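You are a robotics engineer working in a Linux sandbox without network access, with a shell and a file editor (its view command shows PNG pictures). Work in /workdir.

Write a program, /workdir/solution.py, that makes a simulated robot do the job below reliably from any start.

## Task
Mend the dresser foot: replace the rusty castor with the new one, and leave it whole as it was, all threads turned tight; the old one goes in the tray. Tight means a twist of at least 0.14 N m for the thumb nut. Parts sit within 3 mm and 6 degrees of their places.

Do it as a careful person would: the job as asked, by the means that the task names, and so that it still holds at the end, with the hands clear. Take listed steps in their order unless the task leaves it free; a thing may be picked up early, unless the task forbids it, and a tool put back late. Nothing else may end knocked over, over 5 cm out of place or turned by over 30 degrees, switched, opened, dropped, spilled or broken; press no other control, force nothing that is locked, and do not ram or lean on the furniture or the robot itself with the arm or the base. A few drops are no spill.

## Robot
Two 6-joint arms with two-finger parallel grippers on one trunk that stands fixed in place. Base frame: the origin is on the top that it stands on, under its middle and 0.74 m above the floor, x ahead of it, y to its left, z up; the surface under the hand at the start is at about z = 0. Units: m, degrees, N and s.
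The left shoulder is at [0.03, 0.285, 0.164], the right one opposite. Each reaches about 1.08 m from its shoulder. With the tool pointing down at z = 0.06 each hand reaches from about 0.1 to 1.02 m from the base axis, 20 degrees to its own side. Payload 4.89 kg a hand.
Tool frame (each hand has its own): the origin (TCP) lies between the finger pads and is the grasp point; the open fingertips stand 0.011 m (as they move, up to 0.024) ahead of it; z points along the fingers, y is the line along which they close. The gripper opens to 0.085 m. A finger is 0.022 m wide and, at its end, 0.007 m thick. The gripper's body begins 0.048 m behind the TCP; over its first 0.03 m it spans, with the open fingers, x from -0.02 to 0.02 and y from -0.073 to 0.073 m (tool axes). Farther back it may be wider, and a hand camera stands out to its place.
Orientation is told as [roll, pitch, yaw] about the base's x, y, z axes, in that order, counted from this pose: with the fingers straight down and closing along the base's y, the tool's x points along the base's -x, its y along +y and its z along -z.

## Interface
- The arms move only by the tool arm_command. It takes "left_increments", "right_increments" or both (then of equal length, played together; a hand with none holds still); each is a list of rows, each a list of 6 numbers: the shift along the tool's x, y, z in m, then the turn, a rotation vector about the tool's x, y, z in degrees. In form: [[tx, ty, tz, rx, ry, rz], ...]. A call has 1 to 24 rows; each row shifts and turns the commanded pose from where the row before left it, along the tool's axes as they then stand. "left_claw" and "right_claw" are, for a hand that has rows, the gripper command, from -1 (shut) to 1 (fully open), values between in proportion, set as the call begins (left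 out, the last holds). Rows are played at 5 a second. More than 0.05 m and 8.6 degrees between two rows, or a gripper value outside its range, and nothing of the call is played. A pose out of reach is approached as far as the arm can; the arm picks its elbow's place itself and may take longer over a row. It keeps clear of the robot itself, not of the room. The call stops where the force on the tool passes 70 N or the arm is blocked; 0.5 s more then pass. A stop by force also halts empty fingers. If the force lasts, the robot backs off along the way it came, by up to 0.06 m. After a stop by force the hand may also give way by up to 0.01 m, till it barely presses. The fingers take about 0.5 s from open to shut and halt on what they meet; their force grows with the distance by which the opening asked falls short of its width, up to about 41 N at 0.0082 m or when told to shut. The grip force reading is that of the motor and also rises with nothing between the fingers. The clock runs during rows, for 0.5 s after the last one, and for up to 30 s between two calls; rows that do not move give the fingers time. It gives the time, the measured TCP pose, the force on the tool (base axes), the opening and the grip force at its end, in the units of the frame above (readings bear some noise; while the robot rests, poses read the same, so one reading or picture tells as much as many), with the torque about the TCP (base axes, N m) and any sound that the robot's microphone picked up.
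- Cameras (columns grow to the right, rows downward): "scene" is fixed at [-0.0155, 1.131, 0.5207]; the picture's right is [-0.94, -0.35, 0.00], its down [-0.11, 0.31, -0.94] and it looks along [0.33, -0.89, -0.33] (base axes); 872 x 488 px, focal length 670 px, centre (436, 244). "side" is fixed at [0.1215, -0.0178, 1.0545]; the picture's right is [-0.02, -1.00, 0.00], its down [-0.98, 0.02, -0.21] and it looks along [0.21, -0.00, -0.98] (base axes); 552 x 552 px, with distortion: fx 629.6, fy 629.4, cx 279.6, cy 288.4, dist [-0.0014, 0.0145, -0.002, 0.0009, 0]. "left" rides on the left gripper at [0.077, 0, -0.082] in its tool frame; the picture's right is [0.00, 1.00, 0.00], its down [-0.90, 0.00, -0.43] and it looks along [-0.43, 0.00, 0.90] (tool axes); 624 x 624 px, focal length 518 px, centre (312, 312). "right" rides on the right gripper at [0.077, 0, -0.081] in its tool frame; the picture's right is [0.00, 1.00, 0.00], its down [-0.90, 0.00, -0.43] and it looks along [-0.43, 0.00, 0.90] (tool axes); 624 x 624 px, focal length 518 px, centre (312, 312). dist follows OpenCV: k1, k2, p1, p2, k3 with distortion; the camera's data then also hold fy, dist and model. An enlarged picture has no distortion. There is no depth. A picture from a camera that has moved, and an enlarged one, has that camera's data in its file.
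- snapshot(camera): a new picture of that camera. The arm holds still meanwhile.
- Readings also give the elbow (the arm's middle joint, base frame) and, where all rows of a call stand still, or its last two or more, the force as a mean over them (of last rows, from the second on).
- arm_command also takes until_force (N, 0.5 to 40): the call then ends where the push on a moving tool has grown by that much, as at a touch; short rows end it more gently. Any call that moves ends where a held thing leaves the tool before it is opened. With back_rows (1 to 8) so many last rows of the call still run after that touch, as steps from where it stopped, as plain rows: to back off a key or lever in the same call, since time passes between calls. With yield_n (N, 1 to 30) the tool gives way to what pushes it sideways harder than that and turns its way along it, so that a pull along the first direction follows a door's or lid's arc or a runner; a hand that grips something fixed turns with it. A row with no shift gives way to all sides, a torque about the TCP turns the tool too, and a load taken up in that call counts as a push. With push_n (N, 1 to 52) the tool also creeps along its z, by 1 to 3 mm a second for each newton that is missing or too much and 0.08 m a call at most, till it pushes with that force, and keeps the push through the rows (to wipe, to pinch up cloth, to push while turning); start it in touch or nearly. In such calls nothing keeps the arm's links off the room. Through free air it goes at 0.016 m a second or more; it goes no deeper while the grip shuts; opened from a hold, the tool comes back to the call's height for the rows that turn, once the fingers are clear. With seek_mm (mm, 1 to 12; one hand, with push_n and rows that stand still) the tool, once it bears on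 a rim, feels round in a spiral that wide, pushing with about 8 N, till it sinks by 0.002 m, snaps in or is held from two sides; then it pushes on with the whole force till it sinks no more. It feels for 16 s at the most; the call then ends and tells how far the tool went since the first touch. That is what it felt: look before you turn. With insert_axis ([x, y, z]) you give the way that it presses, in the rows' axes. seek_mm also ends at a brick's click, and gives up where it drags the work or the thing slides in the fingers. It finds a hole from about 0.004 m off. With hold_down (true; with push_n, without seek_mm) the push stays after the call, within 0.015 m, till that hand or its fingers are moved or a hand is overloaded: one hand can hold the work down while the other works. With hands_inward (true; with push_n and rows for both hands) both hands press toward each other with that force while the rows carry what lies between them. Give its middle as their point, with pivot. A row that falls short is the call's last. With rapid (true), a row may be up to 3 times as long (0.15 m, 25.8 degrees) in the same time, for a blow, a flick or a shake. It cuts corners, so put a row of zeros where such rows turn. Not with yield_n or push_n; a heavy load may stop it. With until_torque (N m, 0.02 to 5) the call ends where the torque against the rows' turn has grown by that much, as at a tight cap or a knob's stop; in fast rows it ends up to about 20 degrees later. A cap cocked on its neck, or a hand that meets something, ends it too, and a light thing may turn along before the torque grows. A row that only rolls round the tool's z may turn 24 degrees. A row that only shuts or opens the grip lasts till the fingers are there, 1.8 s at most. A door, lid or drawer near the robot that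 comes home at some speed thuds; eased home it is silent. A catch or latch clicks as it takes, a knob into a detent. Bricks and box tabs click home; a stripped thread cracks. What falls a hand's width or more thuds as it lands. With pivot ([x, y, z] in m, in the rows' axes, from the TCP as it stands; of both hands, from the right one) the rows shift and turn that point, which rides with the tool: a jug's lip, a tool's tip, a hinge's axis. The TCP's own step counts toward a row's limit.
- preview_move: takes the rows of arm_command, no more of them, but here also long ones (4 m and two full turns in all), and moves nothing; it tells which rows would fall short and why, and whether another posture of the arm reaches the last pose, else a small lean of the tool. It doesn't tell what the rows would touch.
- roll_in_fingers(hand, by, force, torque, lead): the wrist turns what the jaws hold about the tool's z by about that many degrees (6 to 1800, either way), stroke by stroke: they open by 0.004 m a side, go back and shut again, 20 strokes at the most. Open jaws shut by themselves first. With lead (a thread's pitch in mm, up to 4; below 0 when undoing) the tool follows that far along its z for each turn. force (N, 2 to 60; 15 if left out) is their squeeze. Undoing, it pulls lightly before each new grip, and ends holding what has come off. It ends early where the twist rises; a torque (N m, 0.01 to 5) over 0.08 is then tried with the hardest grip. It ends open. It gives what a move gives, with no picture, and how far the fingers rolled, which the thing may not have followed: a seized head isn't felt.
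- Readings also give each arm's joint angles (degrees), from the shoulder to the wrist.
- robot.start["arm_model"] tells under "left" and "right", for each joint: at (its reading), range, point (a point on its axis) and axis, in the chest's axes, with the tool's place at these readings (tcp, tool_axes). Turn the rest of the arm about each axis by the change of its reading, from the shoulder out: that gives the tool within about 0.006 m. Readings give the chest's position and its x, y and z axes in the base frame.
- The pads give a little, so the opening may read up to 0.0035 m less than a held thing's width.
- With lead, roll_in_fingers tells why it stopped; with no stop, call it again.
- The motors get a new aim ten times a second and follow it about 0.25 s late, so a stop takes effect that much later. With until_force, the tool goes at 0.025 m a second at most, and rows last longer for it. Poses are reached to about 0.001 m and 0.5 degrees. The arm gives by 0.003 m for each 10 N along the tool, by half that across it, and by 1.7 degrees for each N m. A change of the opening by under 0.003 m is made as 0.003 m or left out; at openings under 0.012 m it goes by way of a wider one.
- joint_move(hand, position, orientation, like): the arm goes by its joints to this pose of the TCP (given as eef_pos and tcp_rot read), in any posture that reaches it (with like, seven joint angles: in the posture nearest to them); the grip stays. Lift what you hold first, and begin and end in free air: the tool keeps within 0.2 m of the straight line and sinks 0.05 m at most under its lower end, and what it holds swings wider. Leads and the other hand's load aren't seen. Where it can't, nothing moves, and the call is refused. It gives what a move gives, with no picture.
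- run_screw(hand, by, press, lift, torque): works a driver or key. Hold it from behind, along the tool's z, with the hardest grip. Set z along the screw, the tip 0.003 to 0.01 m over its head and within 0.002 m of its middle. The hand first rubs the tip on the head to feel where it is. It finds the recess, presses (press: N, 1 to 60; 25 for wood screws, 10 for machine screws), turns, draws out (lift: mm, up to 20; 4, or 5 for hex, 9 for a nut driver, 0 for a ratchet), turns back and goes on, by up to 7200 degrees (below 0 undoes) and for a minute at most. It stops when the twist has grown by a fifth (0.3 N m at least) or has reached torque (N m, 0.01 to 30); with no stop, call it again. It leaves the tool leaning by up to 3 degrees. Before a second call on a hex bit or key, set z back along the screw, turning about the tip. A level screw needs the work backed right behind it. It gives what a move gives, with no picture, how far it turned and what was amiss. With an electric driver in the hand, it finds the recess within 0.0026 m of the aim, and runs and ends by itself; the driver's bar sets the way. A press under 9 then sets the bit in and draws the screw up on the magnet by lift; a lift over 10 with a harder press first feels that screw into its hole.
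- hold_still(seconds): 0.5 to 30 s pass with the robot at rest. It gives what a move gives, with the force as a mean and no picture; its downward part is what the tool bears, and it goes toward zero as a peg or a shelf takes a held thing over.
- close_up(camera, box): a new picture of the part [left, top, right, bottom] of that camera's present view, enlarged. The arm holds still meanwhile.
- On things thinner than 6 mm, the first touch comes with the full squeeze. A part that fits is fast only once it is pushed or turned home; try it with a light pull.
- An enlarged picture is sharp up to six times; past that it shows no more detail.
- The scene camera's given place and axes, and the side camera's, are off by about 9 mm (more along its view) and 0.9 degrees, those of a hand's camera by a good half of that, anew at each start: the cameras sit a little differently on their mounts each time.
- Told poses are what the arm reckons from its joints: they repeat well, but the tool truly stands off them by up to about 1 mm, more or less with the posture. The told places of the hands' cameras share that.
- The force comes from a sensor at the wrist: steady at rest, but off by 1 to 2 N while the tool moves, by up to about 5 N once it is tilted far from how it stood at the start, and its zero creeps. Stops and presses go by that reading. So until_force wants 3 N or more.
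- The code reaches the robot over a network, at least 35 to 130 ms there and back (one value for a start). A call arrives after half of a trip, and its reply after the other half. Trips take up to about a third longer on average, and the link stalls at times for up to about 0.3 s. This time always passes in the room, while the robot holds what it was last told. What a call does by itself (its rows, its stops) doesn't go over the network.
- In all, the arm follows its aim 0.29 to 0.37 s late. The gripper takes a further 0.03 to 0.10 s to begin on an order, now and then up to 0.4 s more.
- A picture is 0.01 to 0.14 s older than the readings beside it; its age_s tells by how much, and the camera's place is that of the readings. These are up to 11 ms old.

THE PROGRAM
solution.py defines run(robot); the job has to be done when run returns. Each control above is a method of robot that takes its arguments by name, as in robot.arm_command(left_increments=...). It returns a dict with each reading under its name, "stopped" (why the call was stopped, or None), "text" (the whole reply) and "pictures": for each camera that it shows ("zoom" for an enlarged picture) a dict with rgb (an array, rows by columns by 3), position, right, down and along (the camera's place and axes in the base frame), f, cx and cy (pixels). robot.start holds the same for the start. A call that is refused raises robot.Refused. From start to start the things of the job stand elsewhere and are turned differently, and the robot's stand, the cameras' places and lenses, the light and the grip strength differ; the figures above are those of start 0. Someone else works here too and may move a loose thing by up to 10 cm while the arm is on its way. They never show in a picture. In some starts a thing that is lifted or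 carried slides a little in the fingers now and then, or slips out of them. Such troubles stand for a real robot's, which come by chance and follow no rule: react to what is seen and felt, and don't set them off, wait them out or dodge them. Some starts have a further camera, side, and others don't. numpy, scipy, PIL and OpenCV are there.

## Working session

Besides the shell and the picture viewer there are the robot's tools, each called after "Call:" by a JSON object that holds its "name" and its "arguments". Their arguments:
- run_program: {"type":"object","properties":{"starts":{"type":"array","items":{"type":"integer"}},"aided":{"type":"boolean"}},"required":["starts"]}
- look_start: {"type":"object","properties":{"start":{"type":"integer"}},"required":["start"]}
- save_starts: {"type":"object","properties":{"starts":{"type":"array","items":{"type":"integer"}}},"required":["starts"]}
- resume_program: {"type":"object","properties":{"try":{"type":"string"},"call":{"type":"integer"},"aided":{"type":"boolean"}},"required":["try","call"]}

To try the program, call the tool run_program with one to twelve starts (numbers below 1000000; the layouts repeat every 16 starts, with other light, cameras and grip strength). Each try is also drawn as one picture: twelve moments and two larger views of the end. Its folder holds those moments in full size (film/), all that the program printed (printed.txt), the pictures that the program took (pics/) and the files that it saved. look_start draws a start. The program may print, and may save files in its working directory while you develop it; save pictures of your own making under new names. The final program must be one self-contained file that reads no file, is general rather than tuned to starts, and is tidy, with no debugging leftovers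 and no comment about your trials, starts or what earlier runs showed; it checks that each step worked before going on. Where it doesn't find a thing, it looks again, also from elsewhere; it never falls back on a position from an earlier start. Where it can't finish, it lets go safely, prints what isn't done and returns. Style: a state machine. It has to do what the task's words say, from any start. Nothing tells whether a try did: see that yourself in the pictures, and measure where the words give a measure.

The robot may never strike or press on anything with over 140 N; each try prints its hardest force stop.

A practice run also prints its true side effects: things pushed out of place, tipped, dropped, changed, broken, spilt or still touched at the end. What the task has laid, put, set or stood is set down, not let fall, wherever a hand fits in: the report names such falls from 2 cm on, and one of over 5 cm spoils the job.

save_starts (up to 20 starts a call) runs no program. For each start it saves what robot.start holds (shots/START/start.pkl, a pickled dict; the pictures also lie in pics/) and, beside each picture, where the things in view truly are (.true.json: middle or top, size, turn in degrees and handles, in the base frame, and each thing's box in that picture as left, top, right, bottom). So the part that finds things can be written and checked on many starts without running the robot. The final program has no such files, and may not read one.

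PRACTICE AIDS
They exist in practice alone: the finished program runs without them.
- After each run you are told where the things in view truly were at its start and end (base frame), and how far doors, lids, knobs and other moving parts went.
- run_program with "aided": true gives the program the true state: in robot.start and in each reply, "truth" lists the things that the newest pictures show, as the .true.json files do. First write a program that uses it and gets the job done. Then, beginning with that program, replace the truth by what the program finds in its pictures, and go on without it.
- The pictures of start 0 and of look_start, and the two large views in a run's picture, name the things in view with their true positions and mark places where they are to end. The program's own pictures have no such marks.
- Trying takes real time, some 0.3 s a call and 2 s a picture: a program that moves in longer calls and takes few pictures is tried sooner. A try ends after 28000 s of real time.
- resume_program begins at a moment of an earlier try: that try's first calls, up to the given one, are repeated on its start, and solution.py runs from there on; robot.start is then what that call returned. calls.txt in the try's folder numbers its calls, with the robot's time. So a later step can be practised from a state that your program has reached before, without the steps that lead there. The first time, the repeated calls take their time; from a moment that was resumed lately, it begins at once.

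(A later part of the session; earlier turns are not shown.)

```bash
cd /workdir && L=runs/014_start0/log.txt; python3 dev/dg.py $L 252 322 | grep -v -E 'WOOD|WHEEL|FOOT|SECTOR' | cut -c1-130; echo ......; python3 dev/dg.py $L 358 420 -c | cut -c1-150 | grep -v -E 'WOOD|WHEEL|FOOT|SECTOR' | sed -n '1,14p;44,70p'; echo .....;  python3 dev/dg.py $L 455 472 -c | cut -c1-150; echo ....; python3 dev/dg.py $L 533 548 -c | cut -c1-150
```

```text
  PLATE 0.73 0.74 [0.0003 -0.0002 0.0003] [-0.4411 0.1973 -0.1135]
@256 STATE put_in_tray
  PLATE 0.33 0.73 [-0.0001 -0.0005 -0.0041] [-0.3376 1.931 0.0916]
@259 TROUBLE put_in_tray the plate of the held castor is not seen
@259 STATE recover
@259 STATE set_castor_down
@260 STATE let_go
@263 STATE choose
@266 STATE take_old_castor
  TRAY [0.2751 0.2406 0.013 ] 0.52
  PLATE 0.7 0.6 [0.0049 0.0019 0.0022] [0.1909 0.8918 0.1917]
  PLATE 0.69 0.65 [0.0007 0.0002 0.0007] [-0.0623 0.3673 -0.805 ]
  CASTOR [0.281 0.2427 0.0129] 21.2 -156.0 0.69
  GRASP 24.0 0.0 0.0
  PLATE 0.75 0.66 [-0.0002 -0.0002 -0.0002] [0.137 0.3287 0.0683]
@282 STATE put_in_tray
  PLATE 0.47 0.69 [0.0001 -0.0004 -0.0005] [0.4234 0.1116 -0.0698]
  TRAY NOW [0.0008 -0.0007 0. ] 0.44
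  SET DOWN 6.6
@287 TROUBLE put_in_tray the castor does not come all the way down
@287 STATE recover
@287 STATE set_castor_down
@289 STATE let_go
@292 STATE choose
@295 STATE take_old_castor
  TRAY [0.2743 0.2399 0.013 ] 0.51
  PLATE 0.67 0.59 [0.0055 0.0025 0.0026] [0.1665 0.4572 0.1898]
  PLATE 0.68 0.66 [0.0011 0.0002 -0.0001] [0.0503 0.6529 -0.8084]
  CASTOR [0.2819 0.2432 0.0125] 21.2 -157.5 0.69
  GRASP 22.5 0.0 0.0
  PLATE 0.77 0.68 [-0.0003 -0.0003 0.0006] [0.3461 0.4836 0.1452]
@311 STATE put_in_tray
  PLATE 0.45 0.69 [-0.0015 -0.0008 0.0004] [0.0603 0.3458 0.5563]
  TRAY NOW [0.0015 0. 0. ] 0.43
  SET DOWN 0.8
  PLATE 0.7 0.6 [-0.0007 0.0002 0.0025] [0.0255 1.4712 0.4307]
......
#358 t547.0 L8r claw: -0.153 0.351 0.0488 0.1548 0.2 -0.1 -55.1 F -0.3 -0.7 -0.2 T 0.08 -0.07 0.04 g 0.0363 0.2 
#359 t548.1 L2r  0.351 0.0496 0.1034 0.1 0.1 -55.1 F -0.3 0.0 0.8 T 0.0 -0.06 0.04 g 0.0363 0.0 
  NUT [-1.0956 -0.109 0. ]
#361 t549.1 L1r  0.3497 0.049 0.0911 0.2 0.0 -55.1 F 0.0 0.1 0.0 T -0.03 -0.03 0.04 g 0.0363 0.1 
#362 t550.5 L3r until_force: 5.0 0.3497 0.0487 0.0778 0.2 0.0 -55.1 F 0.3 0.1 0.5 T -0.02 0.02 0.04 g 0.0363 0.0 
#363 t552.0 L3r claw: -0.718 0.3498 0.0487 0.0777 0.2 0.0 -55.1 F 0.37 0.22 0.45 T -0.03 0.02 0.04 g 0.0231 40.6 
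#364 t553.5 L4r until_force: 5.0 0.3496 0.049 0.0947 0.2 0.0 -55.1 F -0.1 -0.3 0.4 T 0.02 -0.04 0.02 g 0.0123 0.1 row 4 : the held thing left the tool
@364 TROUBLE take_nut there is nothing between the fingers
@364 STATE recover
@364 STATE let_go
#365 t555.0 L3r claw: -0.153 0.3496 0.049 0.0947 0.2 0.0 -55.1 F 0.03 -0.13 0.23 T 0.02 -0.03 0.02 g 0.0363 0.1 
#366 t556.1 L2r  0.3494 0.049 0.1551 0.2 0.0 -55.1 F -0.2 -0.3 0.1 T 0.04 -0.06 0.02 g 0.0363 0.1 
@366 STATE choose
#368 t558.5 L8r claw: 1.0 0.3769 -0.0148 0.2217 -0.1 25.9 -0.1 F -0.7 1.2 1.1 T -0.17 -0.17 0.1 g 0.0849 0.2 
#395 t587.6 L1r  0.3506 0.0498 0.0909 0.0 -0.1 -55.2 F -0.4 -0.5 0.8 T 0.05 -0.09 0.04 g 0.0363 0.0 
#396 t588.5 L1r  0.3506 0.0498 0.0909 0.0 -0.1 -55.2 F -0.7 -0.4 1.0 T 0.04 -0.13 0.04 g 0.0363 0.1 
#397 t589.9 L3r until_force: 5.0 0.3504 0.0497 0.0782 0.0 -0.1 -55.2 F -0.2 -0.1 0.8 T 0.0 -0.06 0.04 g 0.0363 0.0 
#398 t591.4 L3r claw: -0.718 0.3504 0.0498 0.0781 0.0 -0.1 -55.2 F -0.63 -0.33 0.9 T 0.07 -0.1 0.05 g 0.0231 40.6 
#399 t593.0 L4r until_force: 5.0 0.3504 0.0499 0.0952 0.0 -0.1 -55.2 F 0.3 -0.1 -0.7 T -0.01 0.01 0.01 g 0.0231 40.3 
#400 t594.3 L3r  0.2986 0.0207 0.0951 0.0 -0.1 -55.2 F 0.0 0.1 0.2 T -0.02 -0.02 0.03 g 0.0231 40.1 
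  NUT HELD [-0.1779 0.7466 0. ]
#402 t595.3 L1r  0.2988 0.02 0.0949 0.0 -0.1 -55.2 F -0.4 0.1 -0.3 T -0.03 -0.07 0.03 g 0.0231 39.9 
#403 t597.2 L8r until_force: 4.0 0.2987 0.0201 0.0887 0.0 -0.1 -55.2 F 0.2 -0.7 -2.7 T 0.05 -0.04 0.05 g 0.0231 40.6 row 7 : FORCE
  TOUCH -0.3
@403 STATE start_nut
#404 t598.8 L4r  0.2991 0.0205 0.0887 0.1 -0.2 -9.1 F 0.6 2.5 0.3 T -0.02 -0.12 0.02 g 0.0231 40.7 
#405 t600.5 L5r claw: -0.718 0.2977 0.0196 0.0886 -0.1 0.0 -99.1 F -3.8 -1.0 3.3 T 0.08 0.04 0.06 g 0.0231 40.2 
#406 t601.9 L3r  0.2977 0.0196 0.0887 -0.1 0.0 -99.2 F -1.99 -1.85 -1.75 T 0.03 0.0 0.05 g 0.0231 40.4 
#407 t603.2 L3r  0.298 0.0201 0.0887 -0.1 0.0 -99.0 F -1.73 -0.8 -5.11 T 0.01 0.01 0.01 g 0.0231 40.1 
  PULL held -5.11 0.0 0.1
#408 t604.1 L1r  0.2987 0.02 0.0887 -0.1 0.0 -98.9 F -4.1 1.9 -0.5 T 0.01 0.05 0.01 g 0.0231 40.7 
#409 t606.5 L3r claw: -0.153 0.2987 0.02 0.0886 -0.1 0.0 -98.9 F 0.38 -0.26 -0.02 T 0.04 0.01 0.03 g 0.036 0.1 
@409 STATE do_up_nut
#410 t607.6 L2r  0.2984 0.0202 0.1554 -0.1 0.0 -98.9 F 0.4 -0.5 0.3 T 0.06 0.02 0.01 g 0.036 0.0 
#411 t610.7 L12r claw: -0.153 0.2989 0.0203 0.1551 -0.1 0.0 -8.8 F 0.3 -0.4 -0.1 T 0.05 0.0 0.03 g 0.036 0.0 
#412 t611.6 L1r  0.299 0.0203 0.1149 0.0 0.0 -8.7 F 0.0 -0.4 -0.1 T 0.03 -0.04 0.05 g 0.036 0.2 
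  NUT [0.687 0.8622 0. ]
#414 t612.7 L1r  0.2998 0.0215 0.1026 -0.1 0.0 -8.7 F 0.0 0.0 0.0 T -0.01 -0.05 0.04 g 0.036 0.1 
#415 t614.0 L3r until_force: 5.0 0.3001 0.0204 0.0883 -0.1 0.0 -8.7 F -0.5 -0.6 0.6 T 0.07 -0.1 0.05 g 0.036 0.0 
#416 t615.9 L5r claw: -0.718 until_torque: 0.1 0.2987 0.0205 0.0882 -0.2 0.0 -99.1 F -4.5 -1.8 1.2 T 0.02 -0.09 0.07 g 0.0231 40.7 
#417 t618.2 L5r claw: -0.247 0.2996 0.0206 0.0879 -0.1 -0.1 -9.1 F -0.2 0.0 0.2 T -0.02 -0.05 0.03 g 0.0321 0.1 
.....
#455 t697.2 L5r claw: -0.247 0.2993 0.0212 0.0799 0.0 -0.1 -8.9 F -0.4 -0.2 0.3 T 0.02 -0.08 0.04 g 0.0321 0.0 
#456 t700.8 L13r claw: -0.718 until_torque: 0.1 0.2989 0.021 0.0795 0.1 -0.1 -99.0 F -0.5 0.1 0.4 T 0.0 -0.08 0.06 g 0.0231 40.8 
#457 t702.7 L5r claw: -0.247 0.2992 0.0213 0.0805 0.1 -0.2 -9.1 F 0.1 -0.1 0.2 T 0.02 0.0 0.04 g 0.0321 0.0 
#458 t706.2 L13r claw: -0.718 until_torque: 0.1 0.2991 0.0213 0.0803 0.0 0.2 -98.6 F -2.1 3.4 1.1 T 0.0 -0.16 0.06 g 0.0231 41.0 
#459 t708.5 L5r claw: -0.247 0.2998 0.0213 0.08 0.2 0.1 -8.9 F -0.3 0.0 0.2 T -0.01 -0.06 0.03 g 0.0321 0.1 
#460 t712.2 L13r claw: -0.718 until_torque: 0.1 0.299 0.0206 0.0797 -0.1 0.0 -96.7 F -1.2 0.0 0.5 T -0.01 -0.12 -0.07 g 0.0231 40.5 row 13 : the torqu
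@460 STATE tighten_nut
  SECTOR -102.0 -6.0
#461 t714.1 L5r claw: -0.247 0.2991 0.0205 0.0796 0.0 -0.1 -8.7 F -0.3 0.2 -0.4 T -0.03 -0.07 0.04 g 0.0321 0.1 
#462 t715.6 L3r claw: -0.718 0.2992 0.021 0.0797 0.1 -0.1 -8.6 F -0.24 2.25 0.19 T 0.03 -0.07 0.1 g 0.0231 41.3 
#463 t717.0 L3r  0.2993 0.021 0.0797 0.1 0.1 -11.2 F -1.0 -0.1 0.5 T 0.09 -0.29 0.15 g 0.0231 40.0 
#464 t718.3 L3r  0.2993 0.0209 0.0797 0.1 0.1 -14.1 F 0.1 -0.2 0.2 T 0.02 0.0 0.2 g 0.0231 40.9 
#465 t719.6 L3r  0.2993 0.0209 0.0797 0.1 0.1 -17.0 F -0.1 0.0 -0.4 T -0.03 -0.03 0.22 g 0.0231 40.8 
#466 t720.9 L3r  0.2992 0.0209 0.0797 0.1 0.1 -19.7 F -0.9 -0.9 0.3 T 0.09 -0.13 0.24 g 0.0231 40.6 
#467 t722.2 L3r  0.2992 0.0209 0.0796 0.1 0.1 -22.7 F -0.8 0.2 0.1 T -0.06 -0.12 0.28 g 0.0231 40.7 
  TWIST 0.24
#468 t723.8 L3r claw: -0.153 0.2993 0.0209 0.0796 0.1 0.1 -23.2 F -0.48 0.38 0.06 T -0.07 -0.05 0.03 g 0.0363 0.1 
  HOME 1.5 0.8 0.5
@469 TROUBLE tighten_nut the nut binds before it is down
@469 STATE recover
@469 STATE let_go
#470 t725.2 L3r claw: -0.146 0.2992 0.0209 0.0796 0.1 0.1 -23.2 F -0.45 0.4 0.08 T -0.05 -0.07 0.03 g 0.0363 0.1 
#471 t726.3 L2r  0.2991 0.0212 0.1547 0.1 0.1 -23.2 F -0.4 -0.3 -0.1 T 0.05 -0.09 0.02 g 0.0363 0.0 
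@471 STATE choose
....
#533 t835.7 L3r  0.2988 0.0209 0.0909 -0.1 0.0 -8.7 F -1.03 2.94 -2.54 T 0.02 -0.06 0.01 g 0.0231 40.8 
#534 t837.0 L3r  0.2988 0.021 0.0909 -0.2 0.0 -8.9 F 0.21 -0.32 -6.71 T 0.05 -0.05 0.05 g 0.0231 40.2 
  PULL held -6.71 0.0 0.0
#535 t837.9 L1r  0.2988 0.0209 0.0909 -0.1 0.0 -8.9 F -2.2 3.8 -0.7 T 0.05 -0.05 0.05 g 0.0231 40.7 
#536 t840.2 L5r claw: -0.247 0.2988 0.0208 0.0909 -0.3 0.0 -99.1 F 0.2 0.2 0.0 T -0.03 0.0 0.03 g 0.0321 0.0 
#537 t842.2 L5r claw: -0.718 0.2988 0.0206 0.0913 -0.1 0.0 -8.9 F -0.5 1.2 0.5 T -0.02 -0.04 0.02 g 0.0231 40.5 
#538 t843.5 L3r  0.2988 0.0207 0.092 -0.2 0.0 -8.9 F 0.04 0.26 -0.45 T -0.03 -0.01 0.02 g 0.0231 40.8 
#539 t844.8 L3r  0.2989 0.0205 0.0936 -0.2 0.0 -8.9 F 0.16 -0.01 -0.44 T 0.0 0.01 0.02 g 0.0231 40.8 
#540 t846.1 L3r  0.299 0.0206 0.0952 -0.2 0.0 -8.9 F 0.06 0.02 -0.17 T -0.05 -0.01 0.02 g 0.0231 40.7 
  PULL free -0.17 0.0
  WAY -57.0 10.0 10.0
#541 t847.5 L3r  0.299 0.0206 0.0952 -0.2 0.1 -57.0 F 0.2 0.2 0.1 T -0.03 0.02 0.02 g 0.0231 41.0 
@541 STATE lay_nut
#542 t848.4 L1r until_force: 5.0 0.299 0.0206 0.0952 -0.2 0.1 -56.9 F 0.1 0.3 0.1 T -0.06 -0.03 0.02 g 0.0231 40.6 
#543 t849.7 L3r  0.3505 0.0498 0.0961 -0.5 0.1 -56.9 F -4.3 -2.1 -0.9 T 0.0 -0.04 0.03 g 0.0231 40.5 
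#544 t850.8 L15r until_force: 4.0 0.3506 0.0502 0.0949 -0.4 0.0 -57.0 F -2.0 -0.8 -0.7 T 0.02 -0.02 0.04 g 0.0231 40.6 row 2 : FORCE
#545 t852.3 L3r claw: -0.153 0.3505 0.0501 0.0949 0.1 -0.1 -57.0 F -0.66 -0.2 -0.42 T -0.02 -0.1 0.04 g 0.036 0.1 
#546 t853.3 L1r  0.3511 0.0505 0.1038 0.1 0.0 -57.0 F 0.0 -0.4 0.0 T 0.05 -0.03 0.02 g 0.036 0.1 
  NUT None
@547 TROUBLE lay_nut a nut is not where it was
@547 STATE let_go
#548 t854.7 L3r claw: -0.153 0.3512 0.0504 0.104 0.1 -0.1 -57.0 F 0.17 -0.48 -0.19 T 0.04 -0.02 0.01 g 0.036 0.0 
```

```bash
cd /workdir && L=runs/014_start0/log.txt; python3 dev/dg.py $L 645 668 -c | cut -c1-150 | grep -v -E 'WOOD|PLATE|FOOT' | grep -v -E '^#64|^#65[0-7]'; echo ...; python3 dev/dg.py $L 806 830 -c | cut -c1-150 | grep -v -E 'WOOD|PLATE|FOOT'| grep -v -E '^#80|^#81'; echo ...; python3 dev/dg.py $L 286 287 -c | cut -c1-150; echo; python3 dev/dg.py runs/014_start14/log.txt -s -t | tail -12 | cut -c1-200
```

```text
  WHEEL 1.5278 0.74
@648 STATE take_nut
  SECTOR -106.0 -10.0
  WAY -59.0 10.0 10.0
  NUT [-0.1391 0.4511 0. ]
#658 t981.3 L3r  0.3505 0.0497 0.0952 -0.1 0.1 -58.9 F 0.5 0.2 -0.1 T -0.01 0.05 0.03 g 0.0231 41.0 
  NUT HELD [-0.3509 0.8068 0. ]
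#660 t982.3 L1r  0.3506 0.0489 0.0958 -0.1 0.1 -58.9 F 0.3 0.5 -0.2 T -0.05 0.02 0.03 g 0.0231 41.1 
#661 t984.1 L8r until_force: 4.0 0.3506 0.0492 0.089 -0.1 0.1 -58.9 F 0.4 -0.1 -2.1 T -0.01 0.01 0.04 g 0.0231 40.4 row 6 : FORCE
  TOUCH 0.0
@661 STATE start_nut
  SECTOR -106.0 -10.0
#662 t985.8 L4r  0.351 0.0487 0.0891 0.0 0.0 -13.4 F 0.2 0.0 0.4 T 0.04 -0.02 -0.58 g 0.0237 40.8 
#663 t987.5 L5r claw: -0.718 0.3501 0.0479 0.0888 -0.1 -0.3 -102.5 F -3.1 -4.4 3.0 T 0.0 0.01 0.07 g 0.0231 41.1 
#664 t988.9 L3r  0.3502 0.0481 0.0888 -0.2 -0.2 -102.7 F -2.04 -2.82 -1.16 T 0.04 -0.02 0.02 g 0.0231 40.8 
#665 t990.2 L3r  0.3502 0.0483 0.0888 -0.2 -0.2 -102.7 F -1.64 -2.29 -3.95 T 0.01 -0.03 0.01 g 0.0231 40.0 
  PULL held -3.95 0.0 0.0
#666 t991.1 L1r  0.3502 0.0483 0.0888 -0.1 -0.2 -102.7 F -2.7 -1.9 0.6 T 0.03 0.02 0.02 g 0.0231 41.0 
#667 t992.6 L3r claw: -0.153 0.3507 0.0487 0.0883 0.1 -0.2 -103.2 F -1.05 -0.16 2.03 T -0.03 -0.11 0.04 g 0.036 0.1 
@667 STATE do_up_nut
  SECTOR -106.0 -10.0
#668 t993.8 L2r  0.3506 0.0489 0.1555 0.4 0.1 -103.1 F -0.5 0.4 -0.1 T -0.06 -0.08 0.03 g 0.0363 0.0 
...
  WHEEL 43.4835 0.74
@809 STATE take_nut
  SECTOR -62.0 54.0
  WAY -17.0 10.0 10.0
  NUT [0.6794 1.2114 0. ]
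  NUT HELD [-0.2025 0.0152 0. ]
#821 t1257.1 L1r  0.352 0.0495 0.0945 0.2 -0.3 -16.9 F -0.2 -0.1 -0.3 T 0.01 -0.06 0.05 g 0.0231 40.7 
#822 t1258.8 L8r until_force: 4.0 0.352 0.0498 0.0896 0.3 -0.3 -16.9 F 0.2 0.2 0.9 T 0.05 0.06 0.04 g 0.0231 40.6 row 6 : FORCE
  TOUCH 0.6
@822 STATE start_nut
  SECTOR -62.0 54.0
#823 t1260.6 L5r  0.3525 0.0479 0.0897 0.0 0.1 40.5 F 1.5 -2.2 2.5 T -0.06 0.02 -0.36 g 0.0231 40.8 
#824 t1262.3 L5r claw: -0.718 0.353 0.0512 0.0893 0.2 0.3 -48.3 F 1.5 5.7 3.2 T 0.03 0.0 0.09 g 0.0231 40.5 
#825 t1263.6 L3r  0.3527 0.0505 0.0895 0.2 0.3 -48.4 F 2.05 3.77 0.45 T 0.07 -0.04 0.07 g 0.0231 41.2 
#826 t1264.9 L3r  0.3526 0.0504 0.0895 0.2 0.3 -48.4 F 3.08 3.39 -2.2 T 0.02 -0.03 0.07 g 0.0231 40.8 
#827 t1266.3 L3r  0.3523 0.05 0.0892 0.1 0.3 -48.5 F 3.06 1.29 -7.04 T -0.01 -0.02 0.04 g 0.0231 41.0 
  PULL held -7.04 0.0 -0.1
#828 t1267.4 L2r  0.3524 0.05 0.0892 0.1 0.4 -48.5 F -1.0 3.6 3.5 T 0.04 0.04 0.05 g 0.0231 40.4 
#829 t1269.3 L3r claw: -0.153 0.3524 0.05 0.0892 0.0 0.4 -48.4 F 0.09 -0.23 -0.13 T 0.04 -0.01 0.05 g 0.036 0.0 
@829 STATE do_up_nut
  SECTOR -62.0 54.0
#830 t1270.5 L2r  0.3525 0.0493 0.1554 -0.2 -0.1 -49.0 F 0.1 0.2 0.2 T -0.02 -0.02 0.02 g 0.0363 0.1 
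...
#286 t460.0 L2r  0.2688 0.2382 0.0925 0.1 -0.3 24.0 F -0.7 -0.4 -1.8 T 0.07 -0.12 0.04 g 0.0249 41.7 
#287 t462.2 L15r until_force: 4.0 0.2691 0.2382 0.0677 0.0 -0.3 24.0 F -0.1 0.1 -2.6 T -0.04 -0.03 0.02 g 0.0249 41.0 row 8 : FORCE
  SET DOWN 6.6
@287 TROUBLE put_in_tray the castor does not come all the way down
@287 STATE recover
@287 STATE set_castor_down

   T#310 nut [0.294, 0.015, 0.073] -51.0
   T#324 nut [0.293, 0.015, 0.067] -141.0
   T#382 dresser foot [0.346, -0.022, 0.04] -87.0; nut [0.292, 0.015, 0.06] -47.0; nut [0.346, -0.094, 0.057] -132.0
   T#397 nut [0.377, -0.028, 0.073] -120.0
@422 TROUBLE start_nut the thread does not take the nut
   T#428 dresser foot [0.346, -0.021, 0.04] -87.0; nut [0.399, -0.082, 0.057] -155.0
   T#441 nut [0.378, -0.028, 0.073] -154.0
   T#453 nut [0.378, -0.028, 0.067] 113.0; nut [0.346, -0.093, 0.057] -131.0
   T#512 nut [0.378, -0.028, 0.06] -155.0
   T#527 nut [0.297, -0.079, 0.073] -131.0
   T#539 nut [0.296, -0.081, 0.067] 146.0
   T#596 new castor [0.335, -0.029, 0.054] -87.0; nut [0.296, -0.079, 0.06] -112.0
```

```bash
cd /workdir && python3 dev/dg.py runs/014_start14/log.txt 382 412 -c | cut -c1-140 | grep -v -E 'WOOD|WHEEL|SECTOR' | grep -v -E '^#38|^#39[0-4]'; grep -A1 -E '^#(397|382) ' runs/014_start14/log.txt | grep TRUTH | cut -c1-330; for s in 3 7 10; do python3 dev/dg.py runs/014_start$s/log.txt -s -t | grep -B2 -A2 TROUBLE | cut -c1-170; echo; done
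```

```text
  HOME 0.3 0.7 0.6
@382 STATE choose
  PLATE 0.86 0.94 [0.0001 0.0003 -0.0006] [0.7209 0.312 0.0558]
  FOOT [0.3219 -0.0299 0.049 ] 2.3
@386 STATE take_nut
  WAY 1.0 10.0 10.0
  NUT [-0.291 -0.1908 0. ]
#395 t608.8 L4r until_force: 5.0 0.3917 -0.0764 0.0947 0.0 0.1 1.0 F 0.2 0.3 -1.2 T -0.06 0.04 -0.01 g 0.024 42.0 
#396 t610.0 L3r  0.3773 -0.0279 0.0946 0.0 0.1 1.0 F -0.4 -0.1 -0.6 T 0.03 -0.08 0.0 g 0.024 42.2 
  NUT HELD [-0.1532 0.4601 0. ]
#398 t610.9 L1r  0.3772 -0.0281 0.0945 0.0 0.1 1.0 F -0.5 -0.1 -0.3 T 0.03 -0.09 0.0 g 0.024 41.8 
#399 t611.8 L1r  0.3787 -0.0283 0.0943 0.0 0.1 1.0 F 0.0 -0.2 -0.4 T 0.03 -0.02 0.01 g 0.024 42.2 
#400 t612.6 L1r  0.3773 -0.0279 0.0952 0.0 0.1 1.0 F 0.3 0.3 -0.3 T -0.05 0.03 -0.01 g 0.024 41.7 
#401 t614.5 L8r until_force: 4.0 0.3778 -0.0279 0.0901 0.0 0.1 1.0 F -0.1 0.2 0.6 T -0.06 -0.02 -0.01 g 0.0231 41.5 row 7 : FORCE
  TOUCH 1.1
@401 STATE start_nut
#402 t615.9 L4r  0.3776 -0.028 0.0901 0.0 0.0 47.0 F -0.2 -0.1 2.7 T 0.07 0.06 0.01 g 0.0231 41.4 
#403 t617.6 L5r claw: -0.718 0.3783 -0.0278 0.0901 -0.3 -0.1 -43.3 F 0.4 -1.5 3.5 T -0.06 -0.03 0.01 g 0.0231 41.5 
#404 t618.8 L3r  0.3782 -0.0277 0.0901 -0.2 0.0 -43.1 F 0.04 0.22 1.01 T -0.03 0.02 0.01 g 0.0231 42.5 
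#405 t620.1 L3r  0.3781 -0.0281 0.0911 -0.3 0.0 -43.1 F 0.03 -0.02 -0.29 T -0.02 -0.02 0.0 g 0.0231 42.1 
#406 t621.3 L3r  0.378 -0.0279 0.0917 -0.3 0.0 -43.1 F 0.17 -0.02 -0.37 T -0.06 -0.01 0.0 g 0.0231 41.5 
#407 t622.6 L3r  0.3782 -0.0279 0.0937 -0.3 0.0 -43.1 F 0.07 0.05 -0.41 T -0.01 0.03 -0.02 g 0.0231 41.6 
  PULL free -0.41 0.0
#408 t624.4 L8r until_force: 4.0 0.3779 -0.0278 0.0902 -0.3 0.0 -43.1 F 0.5 -0.1 0.6 T -0.03 0.04 0.0 g 0.0231 41.4 row 6 : FORCE
#409 t626.2 L6r  0.3779 -0.028 0.0902 0.1 0.0 47.1 F -1.1 0.6 2.6 T -0.02 -0.03 0.0 g 0.0231 41.8 
#410 t627.9 L5r claw: -0.718 0.3778 -0.029 0.0901 -0.2 -0.1 -43.0 F 0.3 -0.5 3.3 T -0.05 -0.03 0.01 g 0.0231 41.7 
#411 t629.1 L3r  0.3775 -0.0277 0.0903 -0.2 0.0 -42.7 F -0.03 -0.22 0.93 T -0.06 0.08 0.01 g 0.0231 41.9 
#412 t630.4 L3r  0.3777 -0.0278 0.0909 -0.2 -0.1 -42.7 F -0.03 0.19 -0.31 T -0.06 0.04 0.0 g 0.0231 42.0 
   TRUTH [('dresser foot', [0.346, -0.022, 0.04], -87.0, 0), ('new castor', [0.336, -0.031, 0.054], -87.0, 0), ('nut', [0.392, -0.078, 0.057], -121.0, 0), ('nut', [0.292, 0.015, 0.06], -47.0, 0), ('nut', [0.346, -0.094, 0.057], -132.0, 0), ('rusty castor', [0.309, 0.232, 0.018], -87.0, 0), ('new fork', [0.321, -0.031, 0.067], -0
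   TRUTH [('dresser foot', [0.346, -0.022, 0.04], -87.0, 0), ('new castor', [0.336, -0.031, 0.054], -87.0, 0), ('nut', [0.377, -0.028, 0.073], -120.0, 0), ('nut', [0.292, 0.015, 0.06], -47.0, 0), ('nut', [0.346, -0.094, 0.057], -132.0, 0), ('rusty castor', [0.309, 0.232, 0.018], -87.0, 0), ('new fork', [0.321, -0.031, 0.067], -0
   T#298 new castor [0.366, -0.112, 0.054] -81.0
   T#307 nut [0.317, -0.071, 0.073] -45.0 tilt1
@307 TROUBLE take_nut the nut has slid in the fingers
   T#313 nut [0.372, -0.052, 0.057] -45.0
   T#328 nut [0.316, -0.07, 0.073] -44.0

   T#295 new castor [0.329, -0.006, 0.054] -83.0
   T#305 nut [0.282, 0.038, 0.073] -48.0
@305 TROUBLE take_nut the nut has slid in the fingers
   T#311 nut [0.339, 0.053, 0.057] -48.0
   T#324 nut [0.283, 0.037, 0.073] -48.0
@324 TROUBLE take_nut the nut has slid in the fingers
   T#330 nut [0.339, 0.053, 0.057] -48.0
   T#343 nut [0.282, 0.038, 0.073] -48.0

   T#255 rusty castor [0.284, 0.248, 0.081] -84.0 tilt1
   T#262 rusty castor [0.285, 0.248, 0.018] -84.0
@281 TROUBLE take_new_castor there is nothing between the fingers
   T#286 new castor [0.28, -0.25, 0.014] 107.0
   T#303 new castor [0.237, -0.014, 0.082] -79.0; new fork  -5.3
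@303 TROUBLE bring_to_foot the studs are not where they were
   T#310 new castor [0.313, -0.243, 0.014] -79.0
   T#327 new castor [0.297, -0.012, 0.082] -85.0
```

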